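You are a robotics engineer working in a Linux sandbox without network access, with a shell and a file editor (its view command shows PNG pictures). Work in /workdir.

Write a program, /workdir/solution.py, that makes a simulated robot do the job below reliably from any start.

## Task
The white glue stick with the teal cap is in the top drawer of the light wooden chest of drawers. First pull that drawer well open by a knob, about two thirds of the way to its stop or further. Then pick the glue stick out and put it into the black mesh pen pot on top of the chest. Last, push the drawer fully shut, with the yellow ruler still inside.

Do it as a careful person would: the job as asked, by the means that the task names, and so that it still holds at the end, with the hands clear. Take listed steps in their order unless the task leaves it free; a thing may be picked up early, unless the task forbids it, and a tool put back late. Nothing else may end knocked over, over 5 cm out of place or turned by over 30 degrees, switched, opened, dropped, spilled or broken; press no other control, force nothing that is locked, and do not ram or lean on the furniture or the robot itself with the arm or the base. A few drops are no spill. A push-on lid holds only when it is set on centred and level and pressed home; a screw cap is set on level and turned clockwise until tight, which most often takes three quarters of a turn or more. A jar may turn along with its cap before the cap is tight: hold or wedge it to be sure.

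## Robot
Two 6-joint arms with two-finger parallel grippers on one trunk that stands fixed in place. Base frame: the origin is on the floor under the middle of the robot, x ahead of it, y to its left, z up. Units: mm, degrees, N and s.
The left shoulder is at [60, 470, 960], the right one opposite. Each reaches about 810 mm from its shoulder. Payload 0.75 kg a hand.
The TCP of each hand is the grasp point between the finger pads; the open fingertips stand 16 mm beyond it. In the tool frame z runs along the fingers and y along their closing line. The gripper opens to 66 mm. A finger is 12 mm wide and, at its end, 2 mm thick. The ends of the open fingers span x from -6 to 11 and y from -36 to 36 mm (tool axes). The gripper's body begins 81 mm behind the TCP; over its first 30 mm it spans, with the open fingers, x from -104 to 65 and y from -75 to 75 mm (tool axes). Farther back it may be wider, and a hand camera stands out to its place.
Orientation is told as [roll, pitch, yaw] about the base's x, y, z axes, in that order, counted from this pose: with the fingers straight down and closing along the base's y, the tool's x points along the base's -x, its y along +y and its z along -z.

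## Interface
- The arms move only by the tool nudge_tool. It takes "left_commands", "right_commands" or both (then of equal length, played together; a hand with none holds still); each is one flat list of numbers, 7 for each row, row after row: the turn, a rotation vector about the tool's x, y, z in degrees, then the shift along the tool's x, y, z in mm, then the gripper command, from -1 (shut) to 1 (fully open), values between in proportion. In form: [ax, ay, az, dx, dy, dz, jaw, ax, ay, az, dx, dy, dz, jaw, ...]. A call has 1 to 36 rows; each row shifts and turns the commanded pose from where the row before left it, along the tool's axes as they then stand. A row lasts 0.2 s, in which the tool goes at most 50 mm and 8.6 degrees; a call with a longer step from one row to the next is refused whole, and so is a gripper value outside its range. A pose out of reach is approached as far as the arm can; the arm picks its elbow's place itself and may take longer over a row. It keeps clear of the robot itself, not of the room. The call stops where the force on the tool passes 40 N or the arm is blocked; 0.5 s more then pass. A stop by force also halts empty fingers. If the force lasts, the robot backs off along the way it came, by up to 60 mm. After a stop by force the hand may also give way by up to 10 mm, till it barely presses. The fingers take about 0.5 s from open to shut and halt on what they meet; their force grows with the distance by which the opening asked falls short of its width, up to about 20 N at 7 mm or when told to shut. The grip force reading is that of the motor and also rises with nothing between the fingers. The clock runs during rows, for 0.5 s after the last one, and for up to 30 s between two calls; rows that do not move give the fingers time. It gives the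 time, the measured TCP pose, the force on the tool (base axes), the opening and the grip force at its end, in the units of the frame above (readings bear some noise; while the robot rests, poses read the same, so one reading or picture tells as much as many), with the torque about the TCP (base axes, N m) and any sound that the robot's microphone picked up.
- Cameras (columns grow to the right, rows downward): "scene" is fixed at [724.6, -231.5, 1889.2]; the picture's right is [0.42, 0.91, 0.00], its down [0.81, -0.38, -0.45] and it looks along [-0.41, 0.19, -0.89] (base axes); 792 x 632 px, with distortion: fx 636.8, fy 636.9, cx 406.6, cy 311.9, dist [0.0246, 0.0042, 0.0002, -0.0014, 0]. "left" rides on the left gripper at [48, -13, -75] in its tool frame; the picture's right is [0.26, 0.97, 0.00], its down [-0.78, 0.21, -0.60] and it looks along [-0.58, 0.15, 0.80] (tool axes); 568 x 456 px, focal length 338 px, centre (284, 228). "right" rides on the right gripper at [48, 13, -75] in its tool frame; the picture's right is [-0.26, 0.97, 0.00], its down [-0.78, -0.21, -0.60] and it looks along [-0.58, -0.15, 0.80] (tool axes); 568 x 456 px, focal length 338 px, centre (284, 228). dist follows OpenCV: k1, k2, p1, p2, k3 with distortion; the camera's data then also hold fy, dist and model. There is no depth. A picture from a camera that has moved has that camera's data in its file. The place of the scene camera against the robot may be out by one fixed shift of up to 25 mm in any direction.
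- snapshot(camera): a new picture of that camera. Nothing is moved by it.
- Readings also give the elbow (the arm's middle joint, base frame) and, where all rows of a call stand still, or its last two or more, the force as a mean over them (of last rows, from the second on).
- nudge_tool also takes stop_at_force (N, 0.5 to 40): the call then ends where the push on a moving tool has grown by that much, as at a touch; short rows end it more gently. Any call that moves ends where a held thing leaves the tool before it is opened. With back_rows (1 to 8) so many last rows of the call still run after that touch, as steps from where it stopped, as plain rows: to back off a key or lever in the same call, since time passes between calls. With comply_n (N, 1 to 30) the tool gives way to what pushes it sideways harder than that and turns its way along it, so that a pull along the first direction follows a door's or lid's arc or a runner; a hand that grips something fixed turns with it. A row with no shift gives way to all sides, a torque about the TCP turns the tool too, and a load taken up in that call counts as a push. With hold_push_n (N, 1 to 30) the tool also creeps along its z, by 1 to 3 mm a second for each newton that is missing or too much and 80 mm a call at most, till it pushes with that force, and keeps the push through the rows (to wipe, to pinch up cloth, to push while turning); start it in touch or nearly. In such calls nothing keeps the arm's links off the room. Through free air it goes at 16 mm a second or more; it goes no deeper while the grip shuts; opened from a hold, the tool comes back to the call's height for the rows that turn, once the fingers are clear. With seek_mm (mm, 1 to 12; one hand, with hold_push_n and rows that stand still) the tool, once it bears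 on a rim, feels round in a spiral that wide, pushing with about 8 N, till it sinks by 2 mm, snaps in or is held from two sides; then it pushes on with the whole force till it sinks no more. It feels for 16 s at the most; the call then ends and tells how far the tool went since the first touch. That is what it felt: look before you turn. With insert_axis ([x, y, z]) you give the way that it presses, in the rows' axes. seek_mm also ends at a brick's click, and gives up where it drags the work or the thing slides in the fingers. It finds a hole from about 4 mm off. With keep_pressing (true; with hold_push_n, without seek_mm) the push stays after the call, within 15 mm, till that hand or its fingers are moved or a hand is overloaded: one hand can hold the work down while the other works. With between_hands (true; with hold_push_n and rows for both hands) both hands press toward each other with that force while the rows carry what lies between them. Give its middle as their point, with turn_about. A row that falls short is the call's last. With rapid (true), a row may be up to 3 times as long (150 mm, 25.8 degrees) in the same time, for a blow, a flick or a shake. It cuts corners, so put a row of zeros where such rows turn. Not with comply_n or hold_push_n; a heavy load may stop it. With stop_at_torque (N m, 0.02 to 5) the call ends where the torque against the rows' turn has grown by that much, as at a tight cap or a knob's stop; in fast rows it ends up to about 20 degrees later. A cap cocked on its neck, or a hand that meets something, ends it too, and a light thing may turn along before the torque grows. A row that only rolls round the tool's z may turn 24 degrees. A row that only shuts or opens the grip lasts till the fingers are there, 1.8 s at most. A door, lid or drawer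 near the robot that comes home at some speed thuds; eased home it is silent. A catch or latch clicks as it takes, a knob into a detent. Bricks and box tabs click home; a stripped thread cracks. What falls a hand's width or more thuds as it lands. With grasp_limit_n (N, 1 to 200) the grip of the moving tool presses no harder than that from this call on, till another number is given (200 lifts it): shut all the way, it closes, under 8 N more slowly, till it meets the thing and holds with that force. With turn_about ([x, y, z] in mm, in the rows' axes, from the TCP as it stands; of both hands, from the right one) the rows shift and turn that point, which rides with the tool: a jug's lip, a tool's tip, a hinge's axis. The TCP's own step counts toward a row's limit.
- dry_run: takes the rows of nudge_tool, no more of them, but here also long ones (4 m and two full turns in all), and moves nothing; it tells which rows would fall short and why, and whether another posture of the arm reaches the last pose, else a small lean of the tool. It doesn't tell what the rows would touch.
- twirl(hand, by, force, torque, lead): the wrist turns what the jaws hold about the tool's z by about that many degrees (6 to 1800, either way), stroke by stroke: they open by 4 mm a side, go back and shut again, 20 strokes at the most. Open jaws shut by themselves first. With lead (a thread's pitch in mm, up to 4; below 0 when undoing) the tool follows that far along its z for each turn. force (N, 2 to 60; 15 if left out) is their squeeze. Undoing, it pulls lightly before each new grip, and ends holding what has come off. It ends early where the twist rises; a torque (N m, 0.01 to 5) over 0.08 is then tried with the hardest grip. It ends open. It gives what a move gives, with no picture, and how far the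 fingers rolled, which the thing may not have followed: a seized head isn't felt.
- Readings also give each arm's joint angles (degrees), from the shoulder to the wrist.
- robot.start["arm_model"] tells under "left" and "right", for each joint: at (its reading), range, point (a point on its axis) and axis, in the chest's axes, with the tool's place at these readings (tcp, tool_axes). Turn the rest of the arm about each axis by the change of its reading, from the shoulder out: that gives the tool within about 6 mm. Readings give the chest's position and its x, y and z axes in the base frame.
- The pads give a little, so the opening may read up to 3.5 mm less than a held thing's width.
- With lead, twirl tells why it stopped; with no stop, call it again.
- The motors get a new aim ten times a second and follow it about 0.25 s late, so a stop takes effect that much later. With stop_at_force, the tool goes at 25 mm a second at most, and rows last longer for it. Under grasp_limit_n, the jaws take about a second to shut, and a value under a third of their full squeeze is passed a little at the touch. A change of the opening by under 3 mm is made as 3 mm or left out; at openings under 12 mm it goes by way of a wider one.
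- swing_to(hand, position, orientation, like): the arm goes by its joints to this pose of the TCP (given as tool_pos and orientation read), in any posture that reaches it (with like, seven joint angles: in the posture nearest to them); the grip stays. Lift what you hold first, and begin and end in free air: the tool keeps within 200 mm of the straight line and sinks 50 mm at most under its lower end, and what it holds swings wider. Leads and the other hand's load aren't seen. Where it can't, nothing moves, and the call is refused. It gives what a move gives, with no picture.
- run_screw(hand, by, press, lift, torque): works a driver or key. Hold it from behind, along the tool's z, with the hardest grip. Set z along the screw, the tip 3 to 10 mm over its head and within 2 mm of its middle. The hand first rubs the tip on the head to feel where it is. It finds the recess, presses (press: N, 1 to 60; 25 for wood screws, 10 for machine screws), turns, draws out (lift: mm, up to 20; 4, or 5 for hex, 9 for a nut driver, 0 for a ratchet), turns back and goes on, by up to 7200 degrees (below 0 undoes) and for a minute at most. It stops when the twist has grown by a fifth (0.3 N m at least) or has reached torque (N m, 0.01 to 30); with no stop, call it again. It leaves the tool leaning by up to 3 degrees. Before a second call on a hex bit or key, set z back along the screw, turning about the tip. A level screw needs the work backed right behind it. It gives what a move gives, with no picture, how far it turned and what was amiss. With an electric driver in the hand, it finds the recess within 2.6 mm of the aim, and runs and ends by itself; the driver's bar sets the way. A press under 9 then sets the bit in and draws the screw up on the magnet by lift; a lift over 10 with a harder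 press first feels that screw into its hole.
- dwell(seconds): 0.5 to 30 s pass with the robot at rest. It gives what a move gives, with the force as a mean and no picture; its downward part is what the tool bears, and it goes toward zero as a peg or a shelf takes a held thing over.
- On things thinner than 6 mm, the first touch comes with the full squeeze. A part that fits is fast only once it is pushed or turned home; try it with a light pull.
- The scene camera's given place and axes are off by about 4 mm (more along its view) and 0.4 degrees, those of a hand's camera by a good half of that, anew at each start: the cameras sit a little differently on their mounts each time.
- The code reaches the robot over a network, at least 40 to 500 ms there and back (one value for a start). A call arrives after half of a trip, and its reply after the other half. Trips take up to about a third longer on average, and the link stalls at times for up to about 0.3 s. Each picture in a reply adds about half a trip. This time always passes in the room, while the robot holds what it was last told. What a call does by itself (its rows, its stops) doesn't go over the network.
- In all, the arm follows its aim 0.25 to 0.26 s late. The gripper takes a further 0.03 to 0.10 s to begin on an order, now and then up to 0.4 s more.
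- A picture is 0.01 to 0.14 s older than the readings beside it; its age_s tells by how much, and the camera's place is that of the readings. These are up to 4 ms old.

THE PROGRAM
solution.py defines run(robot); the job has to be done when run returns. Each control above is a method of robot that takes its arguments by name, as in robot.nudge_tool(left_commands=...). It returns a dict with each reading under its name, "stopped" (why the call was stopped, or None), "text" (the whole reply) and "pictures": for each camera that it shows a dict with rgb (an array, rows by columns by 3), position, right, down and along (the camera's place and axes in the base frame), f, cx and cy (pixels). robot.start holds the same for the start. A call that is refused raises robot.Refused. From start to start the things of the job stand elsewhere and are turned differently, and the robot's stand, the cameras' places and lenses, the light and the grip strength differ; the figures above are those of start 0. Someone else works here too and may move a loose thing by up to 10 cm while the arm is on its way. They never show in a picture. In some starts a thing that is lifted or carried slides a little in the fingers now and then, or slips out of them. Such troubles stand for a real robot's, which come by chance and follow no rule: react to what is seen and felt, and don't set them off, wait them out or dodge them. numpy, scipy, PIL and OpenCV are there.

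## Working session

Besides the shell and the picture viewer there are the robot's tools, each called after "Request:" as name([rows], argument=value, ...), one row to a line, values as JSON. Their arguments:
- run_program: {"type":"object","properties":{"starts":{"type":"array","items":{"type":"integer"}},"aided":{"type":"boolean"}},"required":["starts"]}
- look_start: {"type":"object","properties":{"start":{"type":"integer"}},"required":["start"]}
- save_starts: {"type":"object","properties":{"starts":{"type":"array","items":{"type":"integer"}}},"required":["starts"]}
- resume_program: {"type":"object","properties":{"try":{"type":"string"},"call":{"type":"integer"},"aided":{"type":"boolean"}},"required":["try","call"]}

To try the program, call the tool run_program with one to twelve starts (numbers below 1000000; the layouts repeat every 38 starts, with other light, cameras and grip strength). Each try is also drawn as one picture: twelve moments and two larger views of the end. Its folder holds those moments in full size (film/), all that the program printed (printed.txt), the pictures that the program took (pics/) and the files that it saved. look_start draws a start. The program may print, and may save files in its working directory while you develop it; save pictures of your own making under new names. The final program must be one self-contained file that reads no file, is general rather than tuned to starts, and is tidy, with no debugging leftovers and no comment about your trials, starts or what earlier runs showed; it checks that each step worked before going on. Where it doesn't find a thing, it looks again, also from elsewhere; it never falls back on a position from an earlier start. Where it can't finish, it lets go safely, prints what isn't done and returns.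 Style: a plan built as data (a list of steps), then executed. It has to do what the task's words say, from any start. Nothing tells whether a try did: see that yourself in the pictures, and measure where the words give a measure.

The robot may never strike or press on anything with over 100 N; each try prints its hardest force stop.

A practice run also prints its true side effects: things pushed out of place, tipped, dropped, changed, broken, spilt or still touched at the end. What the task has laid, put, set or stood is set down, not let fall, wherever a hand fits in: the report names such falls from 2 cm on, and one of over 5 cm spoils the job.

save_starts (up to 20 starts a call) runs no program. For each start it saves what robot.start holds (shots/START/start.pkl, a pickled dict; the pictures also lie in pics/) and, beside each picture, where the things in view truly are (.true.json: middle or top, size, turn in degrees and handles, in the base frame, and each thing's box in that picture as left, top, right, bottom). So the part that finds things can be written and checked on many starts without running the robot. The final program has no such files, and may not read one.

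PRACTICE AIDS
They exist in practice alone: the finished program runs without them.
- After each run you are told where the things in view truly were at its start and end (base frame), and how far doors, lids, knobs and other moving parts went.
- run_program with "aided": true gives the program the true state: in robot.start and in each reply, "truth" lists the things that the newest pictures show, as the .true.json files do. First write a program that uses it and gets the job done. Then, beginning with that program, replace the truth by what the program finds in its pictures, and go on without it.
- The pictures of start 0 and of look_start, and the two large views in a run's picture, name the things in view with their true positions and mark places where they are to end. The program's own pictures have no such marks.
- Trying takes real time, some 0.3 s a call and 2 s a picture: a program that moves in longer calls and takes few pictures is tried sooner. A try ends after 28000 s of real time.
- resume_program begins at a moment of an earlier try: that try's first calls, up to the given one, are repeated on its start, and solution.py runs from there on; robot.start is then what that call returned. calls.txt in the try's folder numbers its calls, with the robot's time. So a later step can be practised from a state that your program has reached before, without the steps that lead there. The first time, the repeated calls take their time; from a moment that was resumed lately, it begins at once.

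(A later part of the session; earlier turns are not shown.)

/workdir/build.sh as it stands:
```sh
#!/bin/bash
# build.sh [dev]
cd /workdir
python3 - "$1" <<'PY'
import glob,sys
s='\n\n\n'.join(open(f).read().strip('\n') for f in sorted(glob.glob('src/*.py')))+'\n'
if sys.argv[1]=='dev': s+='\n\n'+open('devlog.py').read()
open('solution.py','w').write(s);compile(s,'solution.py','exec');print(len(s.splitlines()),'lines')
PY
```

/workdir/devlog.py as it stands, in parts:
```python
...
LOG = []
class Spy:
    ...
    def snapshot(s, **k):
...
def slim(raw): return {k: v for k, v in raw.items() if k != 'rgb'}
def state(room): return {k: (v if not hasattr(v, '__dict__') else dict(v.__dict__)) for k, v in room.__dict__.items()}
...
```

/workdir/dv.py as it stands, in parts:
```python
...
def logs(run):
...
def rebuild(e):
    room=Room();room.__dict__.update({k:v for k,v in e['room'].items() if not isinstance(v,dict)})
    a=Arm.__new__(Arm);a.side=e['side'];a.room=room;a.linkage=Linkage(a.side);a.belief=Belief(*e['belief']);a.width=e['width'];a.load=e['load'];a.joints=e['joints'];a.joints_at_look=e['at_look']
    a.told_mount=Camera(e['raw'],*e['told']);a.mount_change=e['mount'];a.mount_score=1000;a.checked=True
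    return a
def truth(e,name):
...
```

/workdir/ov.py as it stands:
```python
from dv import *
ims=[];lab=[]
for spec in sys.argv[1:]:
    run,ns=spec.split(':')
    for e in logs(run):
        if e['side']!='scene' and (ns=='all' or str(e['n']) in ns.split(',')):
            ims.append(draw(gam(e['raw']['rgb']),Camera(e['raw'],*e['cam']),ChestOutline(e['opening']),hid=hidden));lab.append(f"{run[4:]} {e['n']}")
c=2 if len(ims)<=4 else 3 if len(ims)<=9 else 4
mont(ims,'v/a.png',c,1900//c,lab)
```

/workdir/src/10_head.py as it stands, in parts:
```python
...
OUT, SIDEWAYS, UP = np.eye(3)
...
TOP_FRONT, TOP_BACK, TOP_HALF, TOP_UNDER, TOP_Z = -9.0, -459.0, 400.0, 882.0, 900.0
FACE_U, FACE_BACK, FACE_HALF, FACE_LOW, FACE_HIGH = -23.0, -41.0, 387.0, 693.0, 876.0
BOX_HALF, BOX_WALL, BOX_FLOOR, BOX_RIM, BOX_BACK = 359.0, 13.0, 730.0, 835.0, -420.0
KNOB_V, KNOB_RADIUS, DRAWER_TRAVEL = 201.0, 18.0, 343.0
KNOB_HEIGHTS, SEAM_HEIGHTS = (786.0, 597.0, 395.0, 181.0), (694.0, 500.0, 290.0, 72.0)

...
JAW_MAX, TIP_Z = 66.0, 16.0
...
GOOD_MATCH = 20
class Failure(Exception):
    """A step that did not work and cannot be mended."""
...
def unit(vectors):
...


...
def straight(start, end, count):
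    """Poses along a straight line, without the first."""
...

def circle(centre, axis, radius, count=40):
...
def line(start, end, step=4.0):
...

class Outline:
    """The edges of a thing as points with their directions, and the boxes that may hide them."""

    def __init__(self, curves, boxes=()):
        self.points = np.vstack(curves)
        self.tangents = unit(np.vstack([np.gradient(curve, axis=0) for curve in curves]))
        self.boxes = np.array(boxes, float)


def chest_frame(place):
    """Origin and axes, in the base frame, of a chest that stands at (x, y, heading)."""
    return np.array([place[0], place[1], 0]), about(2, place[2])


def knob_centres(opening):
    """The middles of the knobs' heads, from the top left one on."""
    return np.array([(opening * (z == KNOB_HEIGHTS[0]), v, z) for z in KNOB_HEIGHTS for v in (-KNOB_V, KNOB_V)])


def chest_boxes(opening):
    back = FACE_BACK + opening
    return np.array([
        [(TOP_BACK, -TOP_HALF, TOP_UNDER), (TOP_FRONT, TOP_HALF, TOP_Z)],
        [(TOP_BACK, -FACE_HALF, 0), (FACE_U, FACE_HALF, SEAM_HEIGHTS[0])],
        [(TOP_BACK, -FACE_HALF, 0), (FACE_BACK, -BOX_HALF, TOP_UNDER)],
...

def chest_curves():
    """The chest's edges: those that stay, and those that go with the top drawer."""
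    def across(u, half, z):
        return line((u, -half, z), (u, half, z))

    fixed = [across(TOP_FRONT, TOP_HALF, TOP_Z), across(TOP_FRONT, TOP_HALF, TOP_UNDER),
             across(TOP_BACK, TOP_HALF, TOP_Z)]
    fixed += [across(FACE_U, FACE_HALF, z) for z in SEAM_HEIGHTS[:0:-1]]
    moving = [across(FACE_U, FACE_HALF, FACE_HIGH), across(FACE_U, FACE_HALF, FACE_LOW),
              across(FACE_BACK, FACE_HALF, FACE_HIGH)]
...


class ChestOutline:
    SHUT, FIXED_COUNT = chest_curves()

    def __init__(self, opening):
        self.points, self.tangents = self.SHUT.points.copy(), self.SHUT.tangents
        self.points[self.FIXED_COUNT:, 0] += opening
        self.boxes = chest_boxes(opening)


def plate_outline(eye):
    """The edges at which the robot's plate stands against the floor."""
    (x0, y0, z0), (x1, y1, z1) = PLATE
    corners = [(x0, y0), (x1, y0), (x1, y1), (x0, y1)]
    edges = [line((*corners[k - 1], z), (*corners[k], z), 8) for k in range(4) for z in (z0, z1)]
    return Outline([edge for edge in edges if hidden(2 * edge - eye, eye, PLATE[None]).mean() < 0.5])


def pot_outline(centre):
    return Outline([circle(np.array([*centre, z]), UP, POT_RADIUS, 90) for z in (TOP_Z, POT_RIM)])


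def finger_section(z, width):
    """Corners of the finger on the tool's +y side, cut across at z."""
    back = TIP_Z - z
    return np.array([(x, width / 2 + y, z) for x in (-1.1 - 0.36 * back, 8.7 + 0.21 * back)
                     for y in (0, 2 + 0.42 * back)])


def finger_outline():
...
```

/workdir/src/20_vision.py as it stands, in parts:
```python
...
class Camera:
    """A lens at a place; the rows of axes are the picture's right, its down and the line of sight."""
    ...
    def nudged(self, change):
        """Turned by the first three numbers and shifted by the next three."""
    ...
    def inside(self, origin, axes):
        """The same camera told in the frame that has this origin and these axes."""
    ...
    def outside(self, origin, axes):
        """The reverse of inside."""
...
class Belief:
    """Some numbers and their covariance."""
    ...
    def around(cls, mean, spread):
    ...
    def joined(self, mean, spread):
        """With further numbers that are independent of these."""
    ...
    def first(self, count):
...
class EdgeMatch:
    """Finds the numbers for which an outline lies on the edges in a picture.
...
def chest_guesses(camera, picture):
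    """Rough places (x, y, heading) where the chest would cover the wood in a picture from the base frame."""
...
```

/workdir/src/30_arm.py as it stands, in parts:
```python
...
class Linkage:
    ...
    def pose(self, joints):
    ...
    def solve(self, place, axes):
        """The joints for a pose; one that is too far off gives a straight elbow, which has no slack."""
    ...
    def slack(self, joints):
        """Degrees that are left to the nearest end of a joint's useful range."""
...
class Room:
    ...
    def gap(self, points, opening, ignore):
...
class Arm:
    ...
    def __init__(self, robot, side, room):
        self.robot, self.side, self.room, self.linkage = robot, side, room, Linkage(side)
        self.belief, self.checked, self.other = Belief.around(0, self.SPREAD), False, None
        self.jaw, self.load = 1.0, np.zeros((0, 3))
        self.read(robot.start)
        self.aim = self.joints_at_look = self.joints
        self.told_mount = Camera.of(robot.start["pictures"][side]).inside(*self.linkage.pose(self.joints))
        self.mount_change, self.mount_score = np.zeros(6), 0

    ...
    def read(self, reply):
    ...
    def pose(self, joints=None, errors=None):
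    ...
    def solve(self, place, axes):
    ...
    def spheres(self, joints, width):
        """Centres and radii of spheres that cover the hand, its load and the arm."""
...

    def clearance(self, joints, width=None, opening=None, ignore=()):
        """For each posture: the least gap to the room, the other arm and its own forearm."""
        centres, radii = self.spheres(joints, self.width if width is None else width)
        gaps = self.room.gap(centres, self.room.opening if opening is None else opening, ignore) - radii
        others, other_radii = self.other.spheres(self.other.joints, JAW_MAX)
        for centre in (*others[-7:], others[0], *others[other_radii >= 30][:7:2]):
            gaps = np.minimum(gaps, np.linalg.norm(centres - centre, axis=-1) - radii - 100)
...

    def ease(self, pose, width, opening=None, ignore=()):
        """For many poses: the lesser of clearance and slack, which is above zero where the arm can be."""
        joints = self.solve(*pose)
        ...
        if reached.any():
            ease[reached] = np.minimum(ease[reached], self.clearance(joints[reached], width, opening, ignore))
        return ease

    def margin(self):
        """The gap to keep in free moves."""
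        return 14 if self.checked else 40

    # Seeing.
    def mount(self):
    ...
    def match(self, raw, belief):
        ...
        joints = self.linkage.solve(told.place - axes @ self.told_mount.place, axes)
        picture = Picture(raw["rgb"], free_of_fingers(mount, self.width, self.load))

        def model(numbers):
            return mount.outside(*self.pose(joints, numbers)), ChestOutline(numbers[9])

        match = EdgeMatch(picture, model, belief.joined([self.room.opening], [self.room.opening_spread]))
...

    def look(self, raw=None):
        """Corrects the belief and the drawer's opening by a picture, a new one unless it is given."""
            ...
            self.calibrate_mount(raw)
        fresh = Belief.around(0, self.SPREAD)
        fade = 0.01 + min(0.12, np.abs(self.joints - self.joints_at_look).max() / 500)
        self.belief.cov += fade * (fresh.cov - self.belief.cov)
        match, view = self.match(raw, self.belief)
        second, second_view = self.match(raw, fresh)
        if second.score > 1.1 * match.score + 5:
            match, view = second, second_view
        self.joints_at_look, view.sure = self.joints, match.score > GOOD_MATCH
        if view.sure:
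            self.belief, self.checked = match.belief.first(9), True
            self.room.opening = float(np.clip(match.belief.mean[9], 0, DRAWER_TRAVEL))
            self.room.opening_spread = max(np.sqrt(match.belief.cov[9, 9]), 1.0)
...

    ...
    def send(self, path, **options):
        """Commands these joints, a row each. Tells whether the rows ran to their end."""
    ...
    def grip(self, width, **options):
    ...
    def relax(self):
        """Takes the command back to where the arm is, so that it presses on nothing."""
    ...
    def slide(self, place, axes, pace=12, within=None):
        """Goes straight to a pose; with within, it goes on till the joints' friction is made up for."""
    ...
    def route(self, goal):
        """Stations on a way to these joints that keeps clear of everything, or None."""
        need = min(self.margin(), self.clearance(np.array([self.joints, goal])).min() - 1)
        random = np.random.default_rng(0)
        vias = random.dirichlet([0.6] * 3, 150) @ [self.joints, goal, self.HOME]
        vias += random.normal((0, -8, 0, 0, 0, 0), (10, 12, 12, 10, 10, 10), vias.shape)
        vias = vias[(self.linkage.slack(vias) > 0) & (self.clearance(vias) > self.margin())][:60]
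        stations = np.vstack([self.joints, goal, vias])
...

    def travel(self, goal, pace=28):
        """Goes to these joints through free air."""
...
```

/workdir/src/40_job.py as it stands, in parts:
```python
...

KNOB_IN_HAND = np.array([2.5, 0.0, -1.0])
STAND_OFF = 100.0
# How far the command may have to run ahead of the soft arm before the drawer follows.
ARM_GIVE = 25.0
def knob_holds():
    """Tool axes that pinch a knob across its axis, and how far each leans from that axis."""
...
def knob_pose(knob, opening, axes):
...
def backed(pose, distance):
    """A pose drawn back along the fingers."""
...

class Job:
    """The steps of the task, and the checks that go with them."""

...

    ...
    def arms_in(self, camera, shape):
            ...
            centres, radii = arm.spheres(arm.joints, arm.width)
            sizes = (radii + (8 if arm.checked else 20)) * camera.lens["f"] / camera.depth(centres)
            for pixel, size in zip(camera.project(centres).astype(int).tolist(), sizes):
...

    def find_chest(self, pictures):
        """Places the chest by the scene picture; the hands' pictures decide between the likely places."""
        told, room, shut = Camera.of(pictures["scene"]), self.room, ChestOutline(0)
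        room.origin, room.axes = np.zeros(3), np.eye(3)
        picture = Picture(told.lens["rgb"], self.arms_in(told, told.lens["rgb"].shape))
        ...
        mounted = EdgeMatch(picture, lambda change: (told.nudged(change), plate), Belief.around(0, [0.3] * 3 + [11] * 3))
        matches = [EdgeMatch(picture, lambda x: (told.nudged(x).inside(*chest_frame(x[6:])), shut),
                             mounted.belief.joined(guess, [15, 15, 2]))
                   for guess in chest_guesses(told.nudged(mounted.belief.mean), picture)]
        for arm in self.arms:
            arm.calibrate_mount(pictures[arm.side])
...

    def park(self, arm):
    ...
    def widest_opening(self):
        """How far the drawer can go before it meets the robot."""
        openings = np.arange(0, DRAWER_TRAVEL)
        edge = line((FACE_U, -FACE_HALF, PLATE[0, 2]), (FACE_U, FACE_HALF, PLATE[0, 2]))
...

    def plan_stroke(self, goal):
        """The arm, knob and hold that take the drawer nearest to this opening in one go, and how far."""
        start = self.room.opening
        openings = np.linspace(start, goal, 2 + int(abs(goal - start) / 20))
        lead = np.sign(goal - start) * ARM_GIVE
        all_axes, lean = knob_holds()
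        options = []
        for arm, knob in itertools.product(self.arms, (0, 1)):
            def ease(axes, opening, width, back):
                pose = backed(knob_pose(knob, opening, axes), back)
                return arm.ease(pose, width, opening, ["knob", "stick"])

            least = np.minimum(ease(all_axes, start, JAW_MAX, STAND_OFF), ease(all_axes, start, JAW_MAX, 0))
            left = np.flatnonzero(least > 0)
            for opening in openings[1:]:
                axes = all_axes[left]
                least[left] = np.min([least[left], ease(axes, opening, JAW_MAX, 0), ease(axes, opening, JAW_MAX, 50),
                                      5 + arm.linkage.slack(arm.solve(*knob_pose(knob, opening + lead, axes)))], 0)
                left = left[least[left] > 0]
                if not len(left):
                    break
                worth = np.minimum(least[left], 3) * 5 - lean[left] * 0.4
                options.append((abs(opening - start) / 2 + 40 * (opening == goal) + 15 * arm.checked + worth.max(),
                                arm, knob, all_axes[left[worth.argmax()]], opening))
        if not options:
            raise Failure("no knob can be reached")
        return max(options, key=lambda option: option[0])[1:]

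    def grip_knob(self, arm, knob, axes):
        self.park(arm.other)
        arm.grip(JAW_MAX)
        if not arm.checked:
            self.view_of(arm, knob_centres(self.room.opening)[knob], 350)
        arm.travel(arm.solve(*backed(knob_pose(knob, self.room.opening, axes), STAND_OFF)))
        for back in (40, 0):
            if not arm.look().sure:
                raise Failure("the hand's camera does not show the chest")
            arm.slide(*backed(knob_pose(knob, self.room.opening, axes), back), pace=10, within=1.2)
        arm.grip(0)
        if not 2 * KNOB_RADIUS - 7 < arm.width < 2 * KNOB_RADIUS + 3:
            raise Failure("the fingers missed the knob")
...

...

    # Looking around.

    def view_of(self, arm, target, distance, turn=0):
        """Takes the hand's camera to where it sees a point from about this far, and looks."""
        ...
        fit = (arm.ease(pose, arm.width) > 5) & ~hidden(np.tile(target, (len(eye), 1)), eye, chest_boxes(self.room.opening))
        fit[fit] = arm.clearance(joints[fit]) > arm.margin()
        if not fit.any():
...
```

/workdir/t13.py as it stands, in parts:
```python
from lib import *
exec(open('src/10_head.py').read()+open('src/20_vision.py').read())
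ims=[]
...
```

View /workdir/v/a.png

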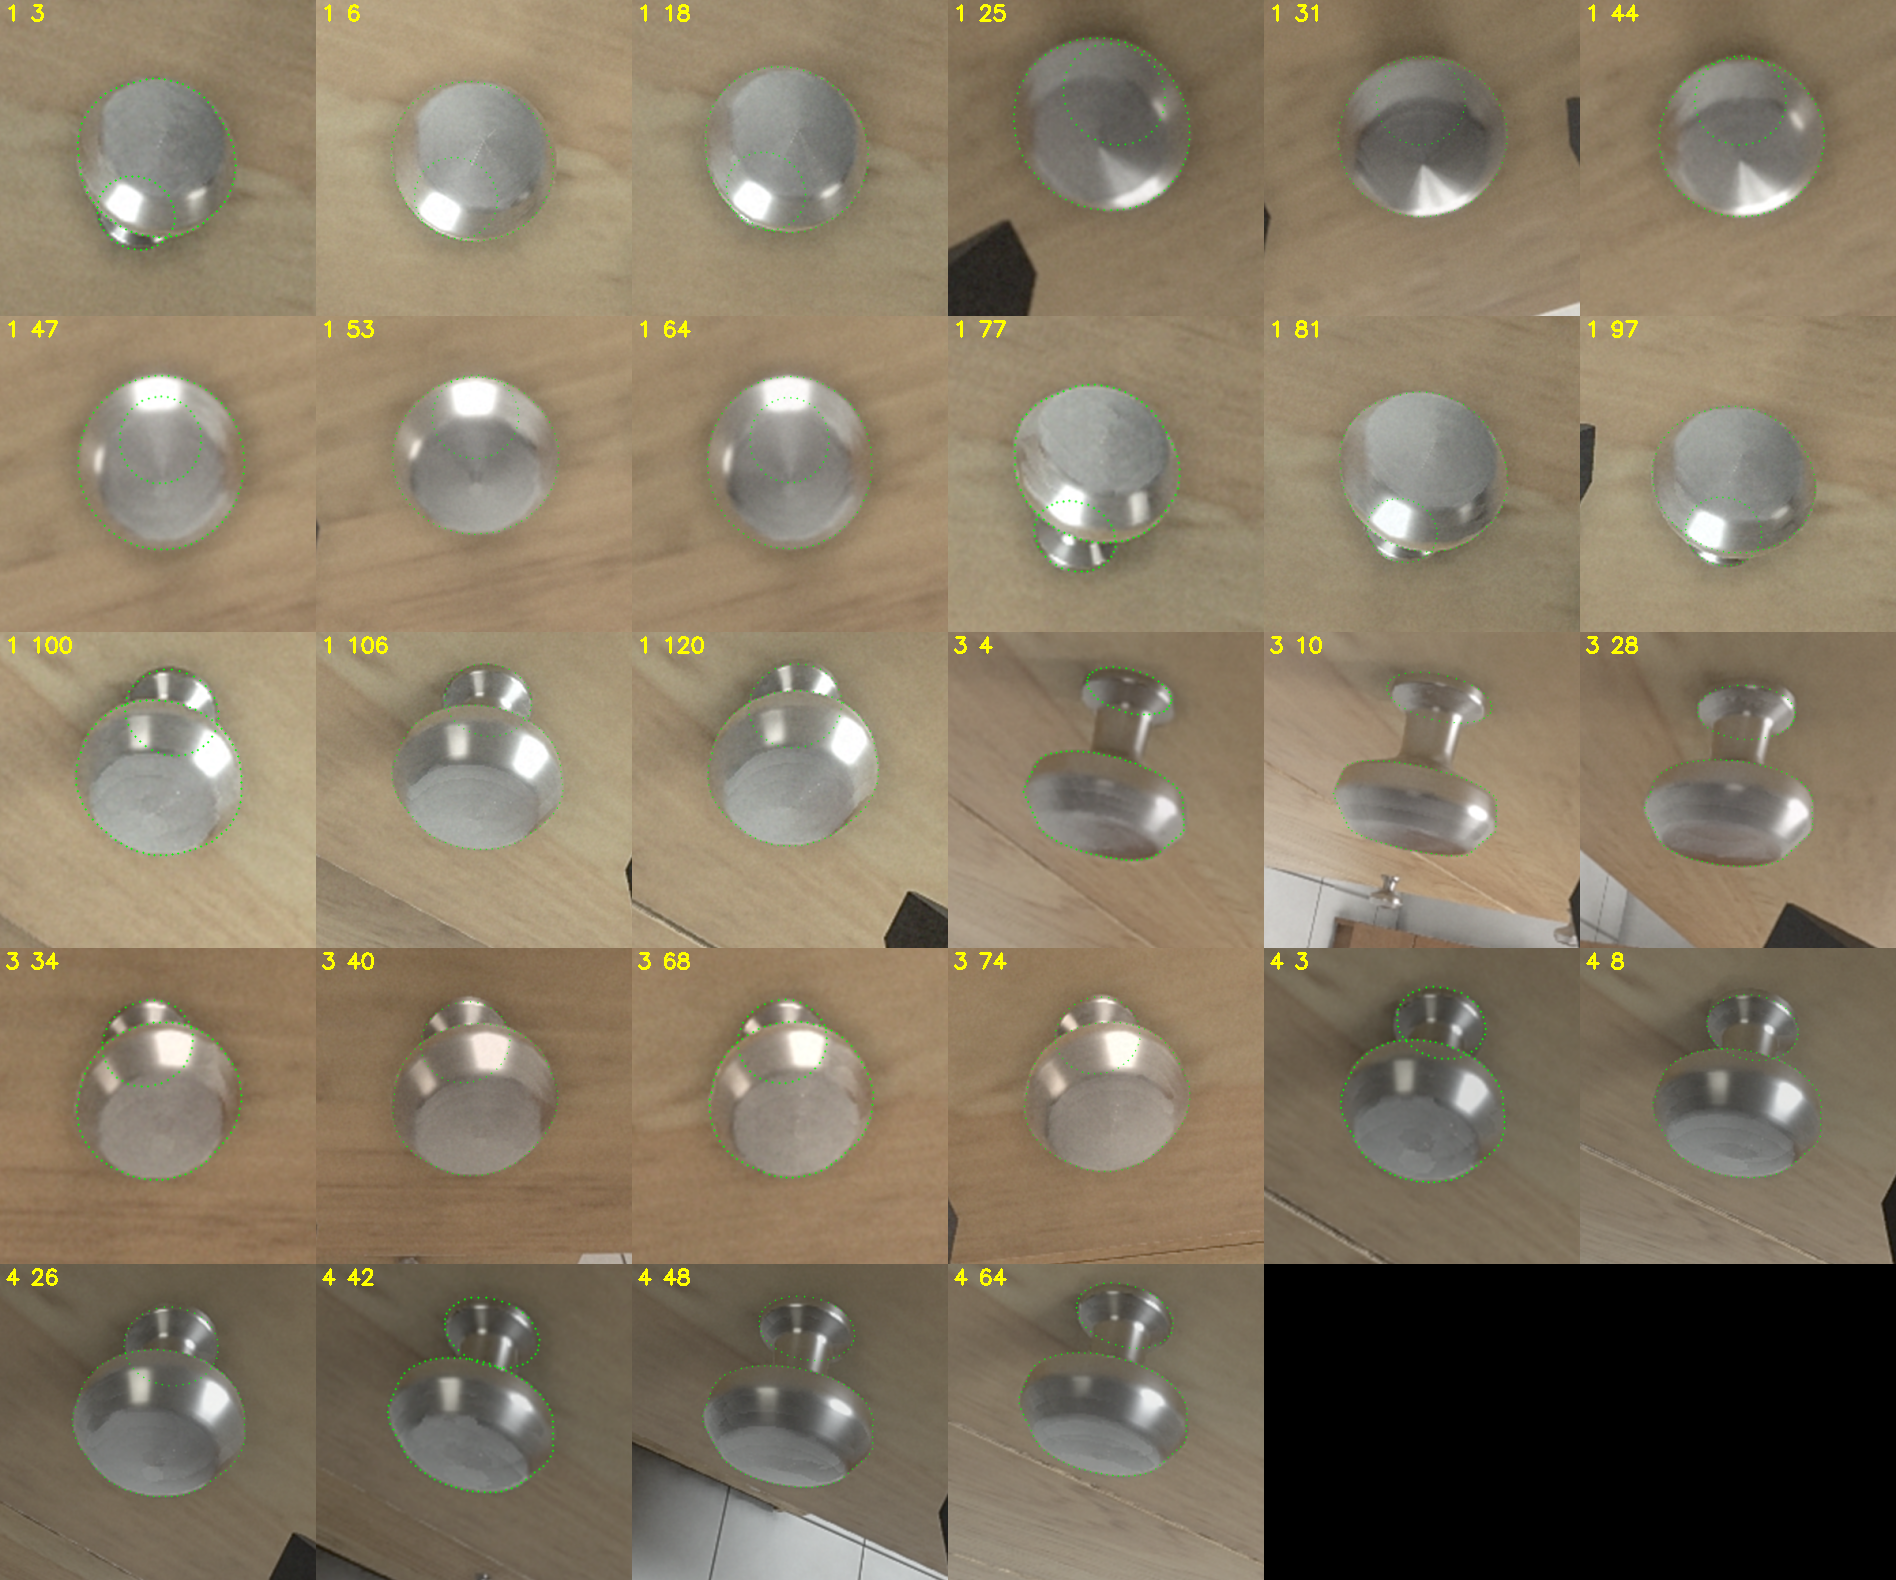

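```bash
cd /workdir; python3 - <<'E'
def sub(f,a,b,n=1):
    s=open(f).read();assert s.count(a)>=1,(f,a);open(f,'w').write(s.replace(a,b) if n==0 else s.replace(a,b,n))
h='src/10_head.py'
sub(h,'''KNOB_V, KNOB_RADIUS, DRAWER_TRAVEL = 201.0, 18.0, 343.0
''','''KNOB_V, KNOB_RADIUS, DRAWER_TRAVEL = 201.0, 17.0, 343.0
KNOB_PROFILE = [(-3.0, 16.2), (1.7, KNOB_RADIUS), (7.2, 13.2)]
''')
s=open(h).read()
a=s.index('def chest_curves():');b=s.index('def plate_outline')
s=s[:a]+'''class ChestOutline:
    """The chest's edges as seen from near the eye, with the top drawer at about this opening."""

    def __init__(self, eye, opening):
        def across(u, half, z):
            return line((u, -half, z), (u, half, z))

        knobs = [silhouette(eye, centre, OUT, KNOB_PROFILE) for centre in knob_centres(opening)]
        fixed = knobs[2:] + [across(FACE_U, FACE_HALF, z) for z in SEAM_HEIGHTS[:0:-1]]
        fixed += [across(u, TOP_HALF, z) for u, z in ((TOP_FRONT, TOP_Z), (TOP_FRONT, TOP_UNDER), (TOP_BACK, TOP_Z))]
        moving = [knob - opening * OUT for knob in knobs[:2]]
        moving += [across(u, FACE_HALF, z) for u, z in ((FACE_U, FACE_HIGH), (FACE_U, FACE_LOW), (FACE_BACK, FACE_HIGH))]
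        for side in (-1, 1):
            top, face = side * TOP_HALF, side * FACE_HALF
            fixed += [line((TOP_FRONT, top, TOP_Z), (TOP_BACK, top, TOP_Z)),
                      line((TOP_FRONT, top, TOP_Z), (TOP_FRONT, top, TOP_UNDER), 2),
                      line((FACE_U, face, SEAM_HEIGHTS[-1]), (FACE_U, face, SEAM_HEIGHTS[0]))]
            moving += [line((FACE_U, face, FACE_LOW), (FACE_U, face, FACE_HIGH)),
                       line((FACE_U, face, FACE_HIGH), (FACE_BACK, face, FACE_HIGH), 2),
                       line((FACE_BACK, side * BOX_HALF, BOX_RIM), (BOX_BACK, side * BOX_HALF, BOX_RIM))]
        self.shut = Outline.of(fixed + moving)
        self.slide = np.outer(np.arange(len(self.shut.points)) >= sum(map(len, fixed)), OUT)

    def at(self, opening):
        return Outline(self.shut.points + opening * self.slide, self.shut.tangents, chest_boxes(opening))


'''+s[b:]
a=s.index('class Outline:');b=s.index('def chest_frame')
s=s[:a]+'''class Outline:
    """The edges of a thing as points with their directions, and the boxes that may hide them."""

    def __init__(self, points, tangents, boxes):
        self.points, self.tangents, self.boxes = points, tangents, boxes

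    @classmethod
    def of(cls, curves, boxes=()):
        return cls(np.vstack(curves), unit(np.vstack([np.gradient(curve, axis=0) for curve in curves])), boxes)


def silhouette(eye, centre, axis, profile, count=80):
    """The contour of a convex turned body, whose profile lists places along the axis with their radii."""
    sight = unit(centre - eye)
    normals = circle(np.zeros(3), sight, 1, 72)
    radial = unit(normals - np.outer(normals @ axis, axis) + 1e-9)
    corners = np.array([centre - eye + height * axis + radius * radial for height, radius in profile])
    outermost = ((corners * normals).sum(-1) / (corners @ sight)).argmax(0)
    loop = corners[outermost, np.arange(len(normals))][[*range(len(normals)), 0]]
    run = np.append(0, np.cumsum(np.linalg.norm(np.diff(loop / (loop @ sight)[:, None], axis=0), axis=1)))
    return eye + np.column_stack([np.interp(np.arange(count) / count * run[-1], run, part) for part in loop.T])


'''+s[b:]
s=s.replace('return Outline([','return Outline.of([')
open(h,'w').write(s)

f='src/30_arm.py'
sub(f,'''        def model(numbers):
            return mount.outside(*self.pose(joints, numbers)), ChestOutline(numbers[9])
''','''        chest = ChestOutline(mount.outside(*self.pose(joints)).place, self.room.opening)

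        def model(numbers):
            return mount.outside(*self.pose(joints, numbers)), chest.at(numbers[9])
''')
sub(f,'''self.width, self.load))

        chest''','''self.width, self.load))
        chest''')
sub(f,'''        self.belief, self.checked, self.other = Belief.around(0, self.SPREAD), False, None
''','''        self.belief, self.other = Belief.around(0, self.SPREAD), None
''')
sub(f,'''    def clearance(self, joints, width=None, opening=None, ignore=()):
        """For each posture: the least gap to the room, the other arm and its own forearm."""
        centres, radii = self.spheres(joints, self.width if width is None else width)
        gaps = self.room.gap(centres, self.room.opening if opening is None else opening, ignore) - radii
        others, other_radii = self.other.spheres(self.other.joints, JAW_MAX)
''','''    def clearance(self, joints, width=None, opening=None, ignore=(), other_joints=None):
        """For each posture: the least gap to the room, the other arm and its own forearm."""
        centres, radii = self.spheres(joints, self.width if width is None else width)
        gaps = self.room.gap(centres, self.room.opening if opening is None else opening, ignore) - radii
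        others, other_radii = self.other.spheres(self.other.joints if other_joints is None else other_joints, JAW_MAX)
''')
sub(f,'''        """For many poses: the lesser of clearance and slack, which is above zero where the arm can be."""''',
'''        """For many poses: the lesser of slack and clearance, with the other arm at home. It must be above 0."""''')
sub(f,'''self.clearance(joints[reached], width, opening, ignore))''','''self.clearance(joints[reached], width, opening, ignore, self.HOME))''')
sub(f,'''    def margin(self):
        """The gap to keep in free moves."""
        return 14 if self.checked else 40
''','''    def faded(self, joints):
        """The belief as it holds for another posture than that of the last look."""
        fade = 0.01 + min(0.12, np.abs(joints - self.joints_at_look).max() / 500)
        return Belief(self.belief.mean, (1 - fade) * self.belief.cov + fade * np.diag(np.square(self.SPREAD)))

    def doubt(self, joints):
        """How far the hand is likely to be from where it is thought to be, in this posture."""
        steps = np.linalg.cholesky(self.faded(joints).cov).T
        moved = [self.pose(joints, self.belief.mean + step)[0] for step in steps]
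        return np.linalg.norm(moved - self.pose(joints)[0], 2)

    def margin(self, joints):
        """The gap to keep in free moves to this posture."""
        return np.clip(2 * self.doubt(joints), 14, 40)
''')
sub(f,'''        fresh = Belief.around(0, self.SPREAD)
        fade = 0.01 + min(0.12, np.abs(self.joints - self.joints_at_look).max() / 500)
        self.belief.cov += fade * (fresh.cov - self.belief.cov)
        match, view = self.match(raw, self.belief)
        second, second_view = self.match(raw, fresh)
''','''        match, view = self.match(raw, self.faded(self.joints))
        second, second_view = self.match(raw, Belief.around(0, self.SPREAD))
''')
sub(f,'''        self.joints_at_look, view.sure = self.joints, match.score > GOOD_MATCH
        if view.sure:
            self.belief, self.checked = match.belief.first(9), True
''','''        view.sure = match.score > GOOD_MATCH
        if view.sure:
            self.belief, self.joints_at_look = match.belief.first(9), self.joints
''')
sub(f,'''        need = min(self.margin(), self.clearance(np.array([self.joints, goal])).min() - 1)
''','''        margin = self.margin(goal)
        need = min(margin, self.clearance(np.array([self.joints, goal])).min() - 1)
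''')
sub(f,"(self.clearance(vias) > self.margin())","(self.clearance(vias) > margin)")
sub(f,'''> 25:
            self.aim = self.joints
            raise''','''> 45:
            raise''')

j='src/40_job.py'
sub(j,"(8 if arm.checked else 20)","arm.margin(arm.joints) / 2")
sub(j,"        told, room, shut = Camera.of(pictures[\"scene\"]), self.room, ChestOutline(0)\n","        told, room = Camera.of(pictures[\"scene\"]), self.room\n")
sub(j,'''        matches = [EdgeMatch(picture, lambda x: (told.nudged(x).inside(*chest_frame(x[6:])), shut),
                             mounted.belief.joined(guess, [15, 15, 2]))
                   for guess in chest_guesses(told.nudged(mounted.belief.mean), picture)]
''','''        matches = []
        for guess in chest_guesses(told.nudged(mounted.belief.mean), picture):
            shut = ChestOutline(told.inside(*chest_frame(guess)).place, 0).at(0)
            matches.append(EdgeMatch(picture, lambda x: (told.nudged(x).inside(*chest_frame(x[6:])), shut),
                                     mounted.belief.joined(guess, [15, 15, 2])))
''')
sub(j,"arm.clearance(joints[fit]) > arm.margin()","arm.clearance(joints[fit]) > arm.margin(arm.joints) + 10")
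s=open(j).read()
a=s.index('    def plan_stroke');b=s.index('    # Looking around.')
s=s[:a]+'''    def plan_stroke(self, goal):
        """The arm, knob and hold that take the drawer nearest to this opening in one go, and how far."""
        start = self.room.opening
        openings = np.linspace(start, goal, 2 + int(abs(goal - start) / 15))
        lead = np.sign(goal - start) * ARM_GIVE
        all_axes, lean = knob_holds()
        options = []
        for arm, knob in itertools.product(self.arms, (0, 1)):
            def ease(axes, opening):
                hold = knob_pose(knob, opening, axes)
                return np.min([arm.ease(backed(hold, back), JAW_MAX, opening, ["knob", "stick"])
                               for back in (0, STAND_OFF)], 0)

            least, left = ease(all_axes, start), np.arange(len(all_axes))
            for opening in openings[1:]:
                left = left[least[left] > 0]
                pulling = arm.linkage.slack(arm.solve(*knob_pose(knob, opening + lead, all_axes[left])))
                least[left] = np.min([least[left], ease(all_axes[left], opening), 5 + pulling], 0)
                left = left[least[left] > 0]
                if not len(left):
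                    break
                worth = np.minimum(least[left], 3) * 5 - lean[left] * 0.4
                options.append((abs(opening - start) / 2 + 40 * (opening == goal) + worth.max() - arm.doubt(arm.joints),
                                arm, knob, all_axes[left[worth.argmax()]], opening))
        if not options:
            raise Failure("no knob can be reached")
        return max(options, key=lambda option: option[0])[1:]

    def grip_knob(self, arm, knob, axes):
        def hold(back):
            return backed(knob_pose(knob, self.room.opening, axes), back)

        self.park(arm.other)
        arm.grip(JAW_MAX)
        if arm.doubt(arm.solve(*hold(STAND_OFF))) > 14:
            self.view_of(arm, knob_centres(self.room.opening)[knob], 300)
        arm.travel(arm.solve(*hold(STAND_OFF)))
        for back, within in ((35, 3), (0, 1.5)):
            if not arm.look().sure:
                raise Failure("the hand's camera does not show the chest")
            arm.slide(*hold(back), pace=8, within=within)
        arm.grip(0)
        if not holds(arm, KNOB_RADIUS):
            raise Failure("the fingers missed the knob")

    def drag(self, arm, goal, to_stop):
        """Moves the held drawer to an opening, or till the knob slips; with to_stop, gently on till it stops."""
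        room, way = self.room, np.sign(goal - self.room.opening)
        offset, stalled = arm.pose()[0][0] - room.opening, 0

        def advance(step, pace, **options):
            place, axes = arm.pose(arm.aim)
            path = arm.solve(*straight((place, axes), (place + way * step * OUT, axes), 1 + int(step / pace)))
            went = arm.send(path, **options)
            if not holds(arm, KNOB_RADIUS):
                room.opening_spread = 25.0
                raise Failure("the knob slipped out of the fingers")
            moved = arm.pose()[0][0] - offset - room.opening
            room.opening += moved
            room.opening_spread = np.hypot(room.opening_spread, 0.03 * moved)
            return way * moved, went

        while (left := way * (goal - room.opening)) > (10 if to_stop else 2) and stalled < 2 * ARM_GIVE:
            step = np.clip(left - 15, 6, 60) if stalled < ARM_GIVE else 6
            moved, went = advance(step, 7 if step > 20 else 2)
            stalled = stalled + step - moved + 15 * (not went) if moved < 0.6 * step else 0
        for _ in range(5 if to_stop and left < 15 else 0):
            moved, went = advance(18, 1.5, stop_at_force=12)
            if not went and way * (goal - room.opening) < 5 or moved < 2:
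                break

    def let_go(self, arm, back=STAND_OFF):
        arm.relax()
        arm.grip(JAW_MAX)
        arm.slide(*backed(arm.pose(), back))

    def stroke(self, goal):
        arm, knob, axes, reach = self.plan_stroke(goal)
        self.grip_knob(arm, knob, axes)
        self.drag(arm, reach, to_stop=reach in (0, self.widest_opening()))
        self.let_go(arm)
        arm.look()

'''+s[b:]
s=s.replace('STAND_OFF = 100.0','STAND_OFF = 80.0').replace('KNOB_IN_HAND = np.array([2.5, 0.0, -1.0])','KNOB_IN_HAND = np.array([2.5, 0.0, 1.0])')
s=s.replace('''class Job:''','''def holds(arm, radius):
    """Whether the fingers are as far apart as on a round thing of this radius."""
    return -7 < arm.width - 2 * radius < 3


class Job:''')
s=s.replace("openings = np.arange(0, DRAWER_TRAVEL)","openings = np.arange(1, DRAWER_TRAVEL + 1)")
open(j,'w').write(s)
E
sed -i 's/a.checked=True//; s/;$//' dv.py
sed -i "s/ChestOutline(e\['opening'\])/ChestOutline(e['cam'][0],e['opening']).at(e['opening'])/" ov.py
cat > t20.py <<'E'
from dv import *
for run in ('007_start1','007_start3','007_start4'):
  arms={}
  for e in logs(run):
    if e['side']=='scene':continue
    a=rebuild(e);t=truth(e,'top chest drawer')['now']
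    if e['side'] in arms: a.belief=arms[e['side']].belief;a.joints_at_look=arms[e['side']].joints_at_look
    a.room.opening=t;a.room.opening_spread=8
    p0=a.pose()[0];d=a.doubt(a.joints);v=a.look(e['raw']);arms[e['side']]=a
    print(run,e['n'],e['side'],v.sure,a.belief.mean,'t err %.1f +- %.1f'%(a.room.opening-t,a.room.opening_spread),'jump',a.pose()[0]-p0,'doubt %.1f -> %.1f'%(d,a.doubt(a.joints)))
E
OMP_NUM_THREADS=1 python3 t20.py
```

```text
007_start1 0 left True [ -1.2  -0.2   0.2   1.4   2.    1.5 -10.9  -9.4   0.1] t err 2.3 +- 1.9 jump [-14.1 -17.    0.6] doubt 15.6 -> 3.1
007_start1 0 right True [-0.2  0.1  0.1 -1.5  1.   1.   0.6  0.   0. ] t err 0.0 +- 8.0 jump [ 6.9  1.8 -1.1] doubt 14.9 -> 13.3
007_start1 3 left True [ -0.7  -0.5   0.2   1.9   1.3   2.1 -14.6 -10.5   1.1] t err 0.0 +- 1.2 jump [2.2 0.2 1.1] doubt 6.9 -> 2.4
007_start1 6 left True [ -0.6  -0.4   0.3   1.8   1.4   1.9 -13.2 -11.    1.1] t err 0.0 +- 1.0 jump [ 1.7 -1.  -0.3] doubt 3.0 -> 1.8
007_start1 18 left True [ -0.6  -0.5   0.3   1.7   1.4   1.8 -12.5 -10.7   1.1] t err -3.4 +- 3.3 jump [0.5 0.6 0.7] doubt 4.6 -> 3.7
007_start1 25 right True [  1.3  -0.    0.1  -3.    0.7   2.3  -3.7 -11.7   0.4] t err 1.9 +- 6.3 jump [-10.4 -29.5   0.5] doubt 16.0 -> 6.6
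007_start1 31 right True [  1.4   0.1   0.1  -3.    0.8   2.2  -5.1 -11.3   0.1] t err 2.0 +- 5.1 jump [-1.3  0.1 -1.1] doubt 6.7 -> 5.4
007_start1 44 right True [  1.4   0.1   0.   -2.9   0.6   2.2  -4.5 -11.6  -0.3] t err -0.5 +- 4.7 jump [ 0.5  0.  -1.3] doubt 5.8 -> 4.8
007_start1 47 right True [  1.4   0.2  -0.3  -2.4   1.8   2.2  -7.4 -11.7  -2.7] t err -4.6 +- 3.1 jump [-3.8  1.7  1.6] doubt 6.5 -> 3.7
007_start1 53 right True [  1.5   0.3  -0.2  -2.4   1.9   2.   -9.3 -10.8  -2.6] t err 5.4 +- 3.1 jump [-1.6  0.3 -0.8] doubt 4.0 -> 3.3
007_start1 64 right True [  1.5   0.3  -0.2  -2.4   1.8   2.1 -10.1 -11.   -2.8] t err 5.1 +- 2.3 jump [-1.  -0.1 -0.4] doubt 3.5 -> 2.8
007_start1 69 left True [ -0.6  -0.4   0.5   1.    1.9   2.2 -13.5 -11.2   1.2] t err -1.6 +- 3.1 jump [-1.3 -3.8 -2.6] doubt 6.1 -> 2.4
007_start1 71 left True [ -0.6  -0.4   0.5   1.5   1.9   2.  -14.1 -11.2   1.1] t err 0.9 +- 2.5 jump [ 1.2 -0.1  0. ] doubt 6.9 -> 4.1
007_start1 73 left True [ -0.7  -0.3   0.5   1.7   1.7   2.  -15.1 -10.7   1. ] t err 0.8 +- 2.7 jump [-1.1  1.1 -0.6] doubt 4.5 -> 3.8
007_start1 77 left True [ -0.7  -0.7   0.4   1.8   1.6   2.1 -14.9  -8.7   1.7] t err -5.0 +- 3.6 jump [1.4 2.9 4.6] doubt 6.9 -> 4.2
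007_start1 81 left True [ -0.7  -0.7   0.5   2.6   1.4   2.6 -15.1  -9.8   1.9] t err 0.0 +- 4.3 jump [ 1.4 -2.1 -1.3] doubt 5.3 -> 4.5
007_start1 97 left True [ -0.3  -0.7   0.5   3.    1.3   1.7 -12.3  -8.6   2.7] t err 6.5 +- 1.9 jump [7.7 1.1 0.3] doubt 5.9 -> 2.4
007_start1 100 left True [ -0.4  -0.7   0.5   1.8   2.1   1.9 -14.5  -8.8   2.4] t err -6.5 +- 1.8 jump [-4.4  1.3  4. ] doubt 5.5 -> 2.6
007_start1 106 left True [ -0.4  -0.7   0.5   1.7   2.    2.  -14.8  -9.5   2.3] t err -4.9 +- 1.7 jump [-0.5 -0.4 -0.2] doubt 3.2 -> 2.4
007_start1 120 left True [ -1.2  -0.1   0.2   1.    1.3   2.  -10.7  -9.6   0.7] t err 0.0 +- 1.4 jump [-1.9  2.9 -5.4] doubt 2.6 -> 2.2
007_start3 0 left True [-0.1 -0.  -0.   2.3  0.5 -1.  -1.7 -3.4  0.5] t err 0.0 +- 8.0 jump [4.7 0.3 0.9] doubt 14.9 -> 7.7
007_start3 0 right True [ 0.4  0.  -0.  -3.  -0.5 -1.3 -2.8 -2.  -0.3] t err 0.0 +- 4.0 jump [ 1.7  4.9 -0. ] doubt 14.9 -> 8.8
007_start3 4 left True [-0.2  0.  -0.2  2.1  1.2 -1.5 -0.3 -6.7 -0.5] t err 0.0 +- 1.0 jump [-1.8 -2.9  1.2] doubt 13.0 -> 2.0
007_start3 10 left True [-0.2 -0.  -0.2  2.3  1.2 -1.3 -0.6 -4.5 -0.6] t err 1.4 +- 1.0 jump [-0.3  1.9 -0. ] doubt 3.3 -> 1.9
007_start3 28 left True [ 0.1  0.1 -0.2  2.2  1.3 -1.1 -2.8 -6.3 -0.4] t err -1.8 +- 2.2 jump [ 0.3 -2.7 -0.6] doubt 4.8 -> 2.9
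007_start3 34 right True [ 0.6 -0.2  0.1 -3.1 -0.3 -1.   0.7 -6.1  0.2] t err -4.4 +- 3.1 jump [ 1.8 -6.3  3. ] doubt 12.7 -> 4.2
007_start3 40 right True [ 0.6 -0.2  0.1 -3.  -0.2 -0.8  1.4 -6.1  0.1] t err -0.0 +- 3.1 jump [ 0.7  0.  -0.1] doubt 4.8 -> 3.6
007_start3 54 right True [ 0.6 -0.2  0.  -2.9 -0.2 -1.1  2.5 -6.6 -0.4] t err -4.7 +- 2.6 jump [ 1.2 -0.2 -0.6] doubt 4.5 -> 3.4
007_start3 58 left True [-0.2  0.  -0.4  1.9  0.6 -1.2 -1.1 -7.  -0.5] t err -3.0 +- 3.5 jump [-3.2  1.9  1.8] doubt 7.1 -> 2.7
007_start3 60 left True [-0.5 -0.  -0.4  1.8  0.7 -1.1 -2.2 -7.2 -0.4] t err -1.8 +- 3.1 jump [-3.8 -0.5  0.4] doubt 6.5 -> 3.7
007_start3 62 left True [-0.4 -0.  -0.4  2.   0.8 -1.2 -1.  -6.9 -0.3] t err 0.0 +- 8.0 jump [ 2.9  0.3 -0.1] doubt 5.4 -> 4.3
007_start3 68 right True [ 0.6 -0.2 -0.  -3.3 -0.2 -0.5  2.9 -5.3 -1.7] t err 0.6 +- 3.3 jump [ 0.  -0.2 -0.9] doubt 6.9 -> 4.0
007_start3 74 right True [ 0.6 -0.1 -0.  -3.4 -0.3 -0.4  2.  -5.5 -1.8] t err 0.6 +- 3.0 jump [-0.7 -0.3 -0.9] doubt 4.4 -> 3.5
007_start3 90 right True [ 0.8 -0.2 -0.  -3.2 -0.3 -0.4  2.7 -5.7 -1.9] t err -5.4 +- 1.3 jump [ 0.5 -2.5  0.6] doubt 6.4 -> 2.6
007_start4 0 left True [-0.4 -0.4 -0.2  3.1 -1.5  0.5 -4.5 -8.6 -0.9] t err 0.0 +- 2.1 jump [ 3.1 -5.6  2.9] doubt 15.4 -> 4.2
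007_start4 0 right True [-0.1 -0.2 -0.3  2.7 -1.6  0.6 -1.3  0.2  0. ] t err 0.0 +- 8.0 jump [-11.1  -2.2   2.5] doubt 14.9 -> 10.6
007_start4 3 left True [ -0.7  -0.4   0.1   3.4  -1.8  -0.1  -3.  -12.2   0.7] t err 0.0 +- 1.6 jump [-0.2 -5.8 -1.5] doubt 8.8 -> 2.5
007_start4 8 left True [ -0.7  -0.4   0.2   3.5  -1.9  -0.3  -2.5 -12.    0.8] t err 0.3 +- 1.7 jump [ 0.3 -0.4 -0.9] doubt 3.2 -> 2.4
007_start4 26 left True [ -1.   -0.1   0.3   3.1  -2.1  -0.2  -1.7 -10.2   0.6] t err 0.6 +- 2.9 jump [-2.1  2.7 -2.2] doubt 5.2 -> 3.4
007_start4 31 left True [ -1.4  -0.3   0.3   2.9  -2.1  -0.5  -0.4 -15.1   0.2] t err -2.6 +- 2.6 jump [-2.  -6.2  0.6] doubt 6.7 -> 2.7
007_start4 33 left True [ -1.4  -0.3   0.3   3.1  -2.1  -0.5  -0.9 -15.7  -0. ] t err -1.9 +- 2.7 jump [-0.1 -0.6 -0.6] doubt 4.9 -> 3.0
007_start4 35 left True [ -1.4  -0.3   0.3   3.1  -2.2  -0.2  -1.1 -16.4   0.1] t err -3.6 +- 4.0 jump [-1.1 -0.2  0.9] doubt 4.0 -> 3.5
007_start4 37 left True [-0.9  0.  -0.2  0.6 -2.7  0.9 -4.1  0.3 -1.2] t err -0.0 +- 8.0 jump [-4.  18.6 -3. ] doubt 4.5 -> 10.1
007_start4 42 left True [-1.4  0.1 -0.1  3.4 -2.5 -0.2 -8.2 -3.4 -1.4] t err 13.3 +- 3.2 jump [-6.5 -9.7 -8.1] doubt 11.4 -> 6.7
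007_start4 48 left True [-1.2  0.  -0.1  3.3 -2.3 -0.1 -6.  -9.6 -1.2] t err -3.1 +- 3.3 jump [ 2.8 -6.5  1. ] doubt 6.8 -> 3.9
007_start4 64 left True [ -1.2   0.    0.    3.1  -2.5  -0.4  -4.2 -10.1  -0.7] t err -0.4 +- 2.3 jump [ 2.2 -0.1  0.4] doubt 5.6 -> 3.0
```

```bash
cd /workdir; python3 - <<'E'
def sub(f,a,b):
    s=open(f).read();assert s.count(a)>=1,(f,a);open(f,'w').write(s.replace(a,b,1))
sub('src/30_arm.py','if second.score > 1.1 * match.score + 5:','if second.score > 1.3 * match.score + 10:')
E
cat > src/90_run.py <<'E'
def run(robot):
    job = Job(robot)
    room = job.room
    job.find_chest(robot.start["pictures"])
    wide = job.widest_opening()
    def scene():
        r = robot.snapshot(camera='scene')
        LOG.append(dict(side='scene', n=robot.n, raw=slim(r['pictures']['scene']), truth=r['truth'], room=state(room), scene=job.scene_belief.mean))
        return {t['name']: t for t in r['truth']}
    for _ in range(4):
        if room.opening < wide - 10:
            try: job.stroke(wide)
            except Failure as e:
                print('FAIL', e)
                for arm in job.arms:
                    if arm.jaw < 1: job.let_go(arm)
    for arm in job.arms: job.park(arm)
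    things = scene()
    arm = job.arms[int(room.origin[1] < -300)]
    for v in (-200, 50, 250):
        if 'glue stick' not in things:
            try: job.view_of(arm, np.array([-90, v, 800]), 400)
            except Failure as e: print('FAIL', e)
            things.update({t['name']: t for t in robot.truth})
    h = np.array(things['top chest drawer']['handles']); u = unit(np.array(things['top chest drawer']['axis'])); o = h.mean(0) * (1, 1, 0)
    for k, t in things.items():
        if k in ('glue stick', 'ruler'): print('THING', k, (np.array(t['centre']) - o) @ np.column_stack([u, np.cross(UP, u), UP]), t)
    print('OPENED', things['top chest drawer']['now'], 'of', wide, 'est', room.opening)
E
./build.sh dev
```

```text
1041 lines
```

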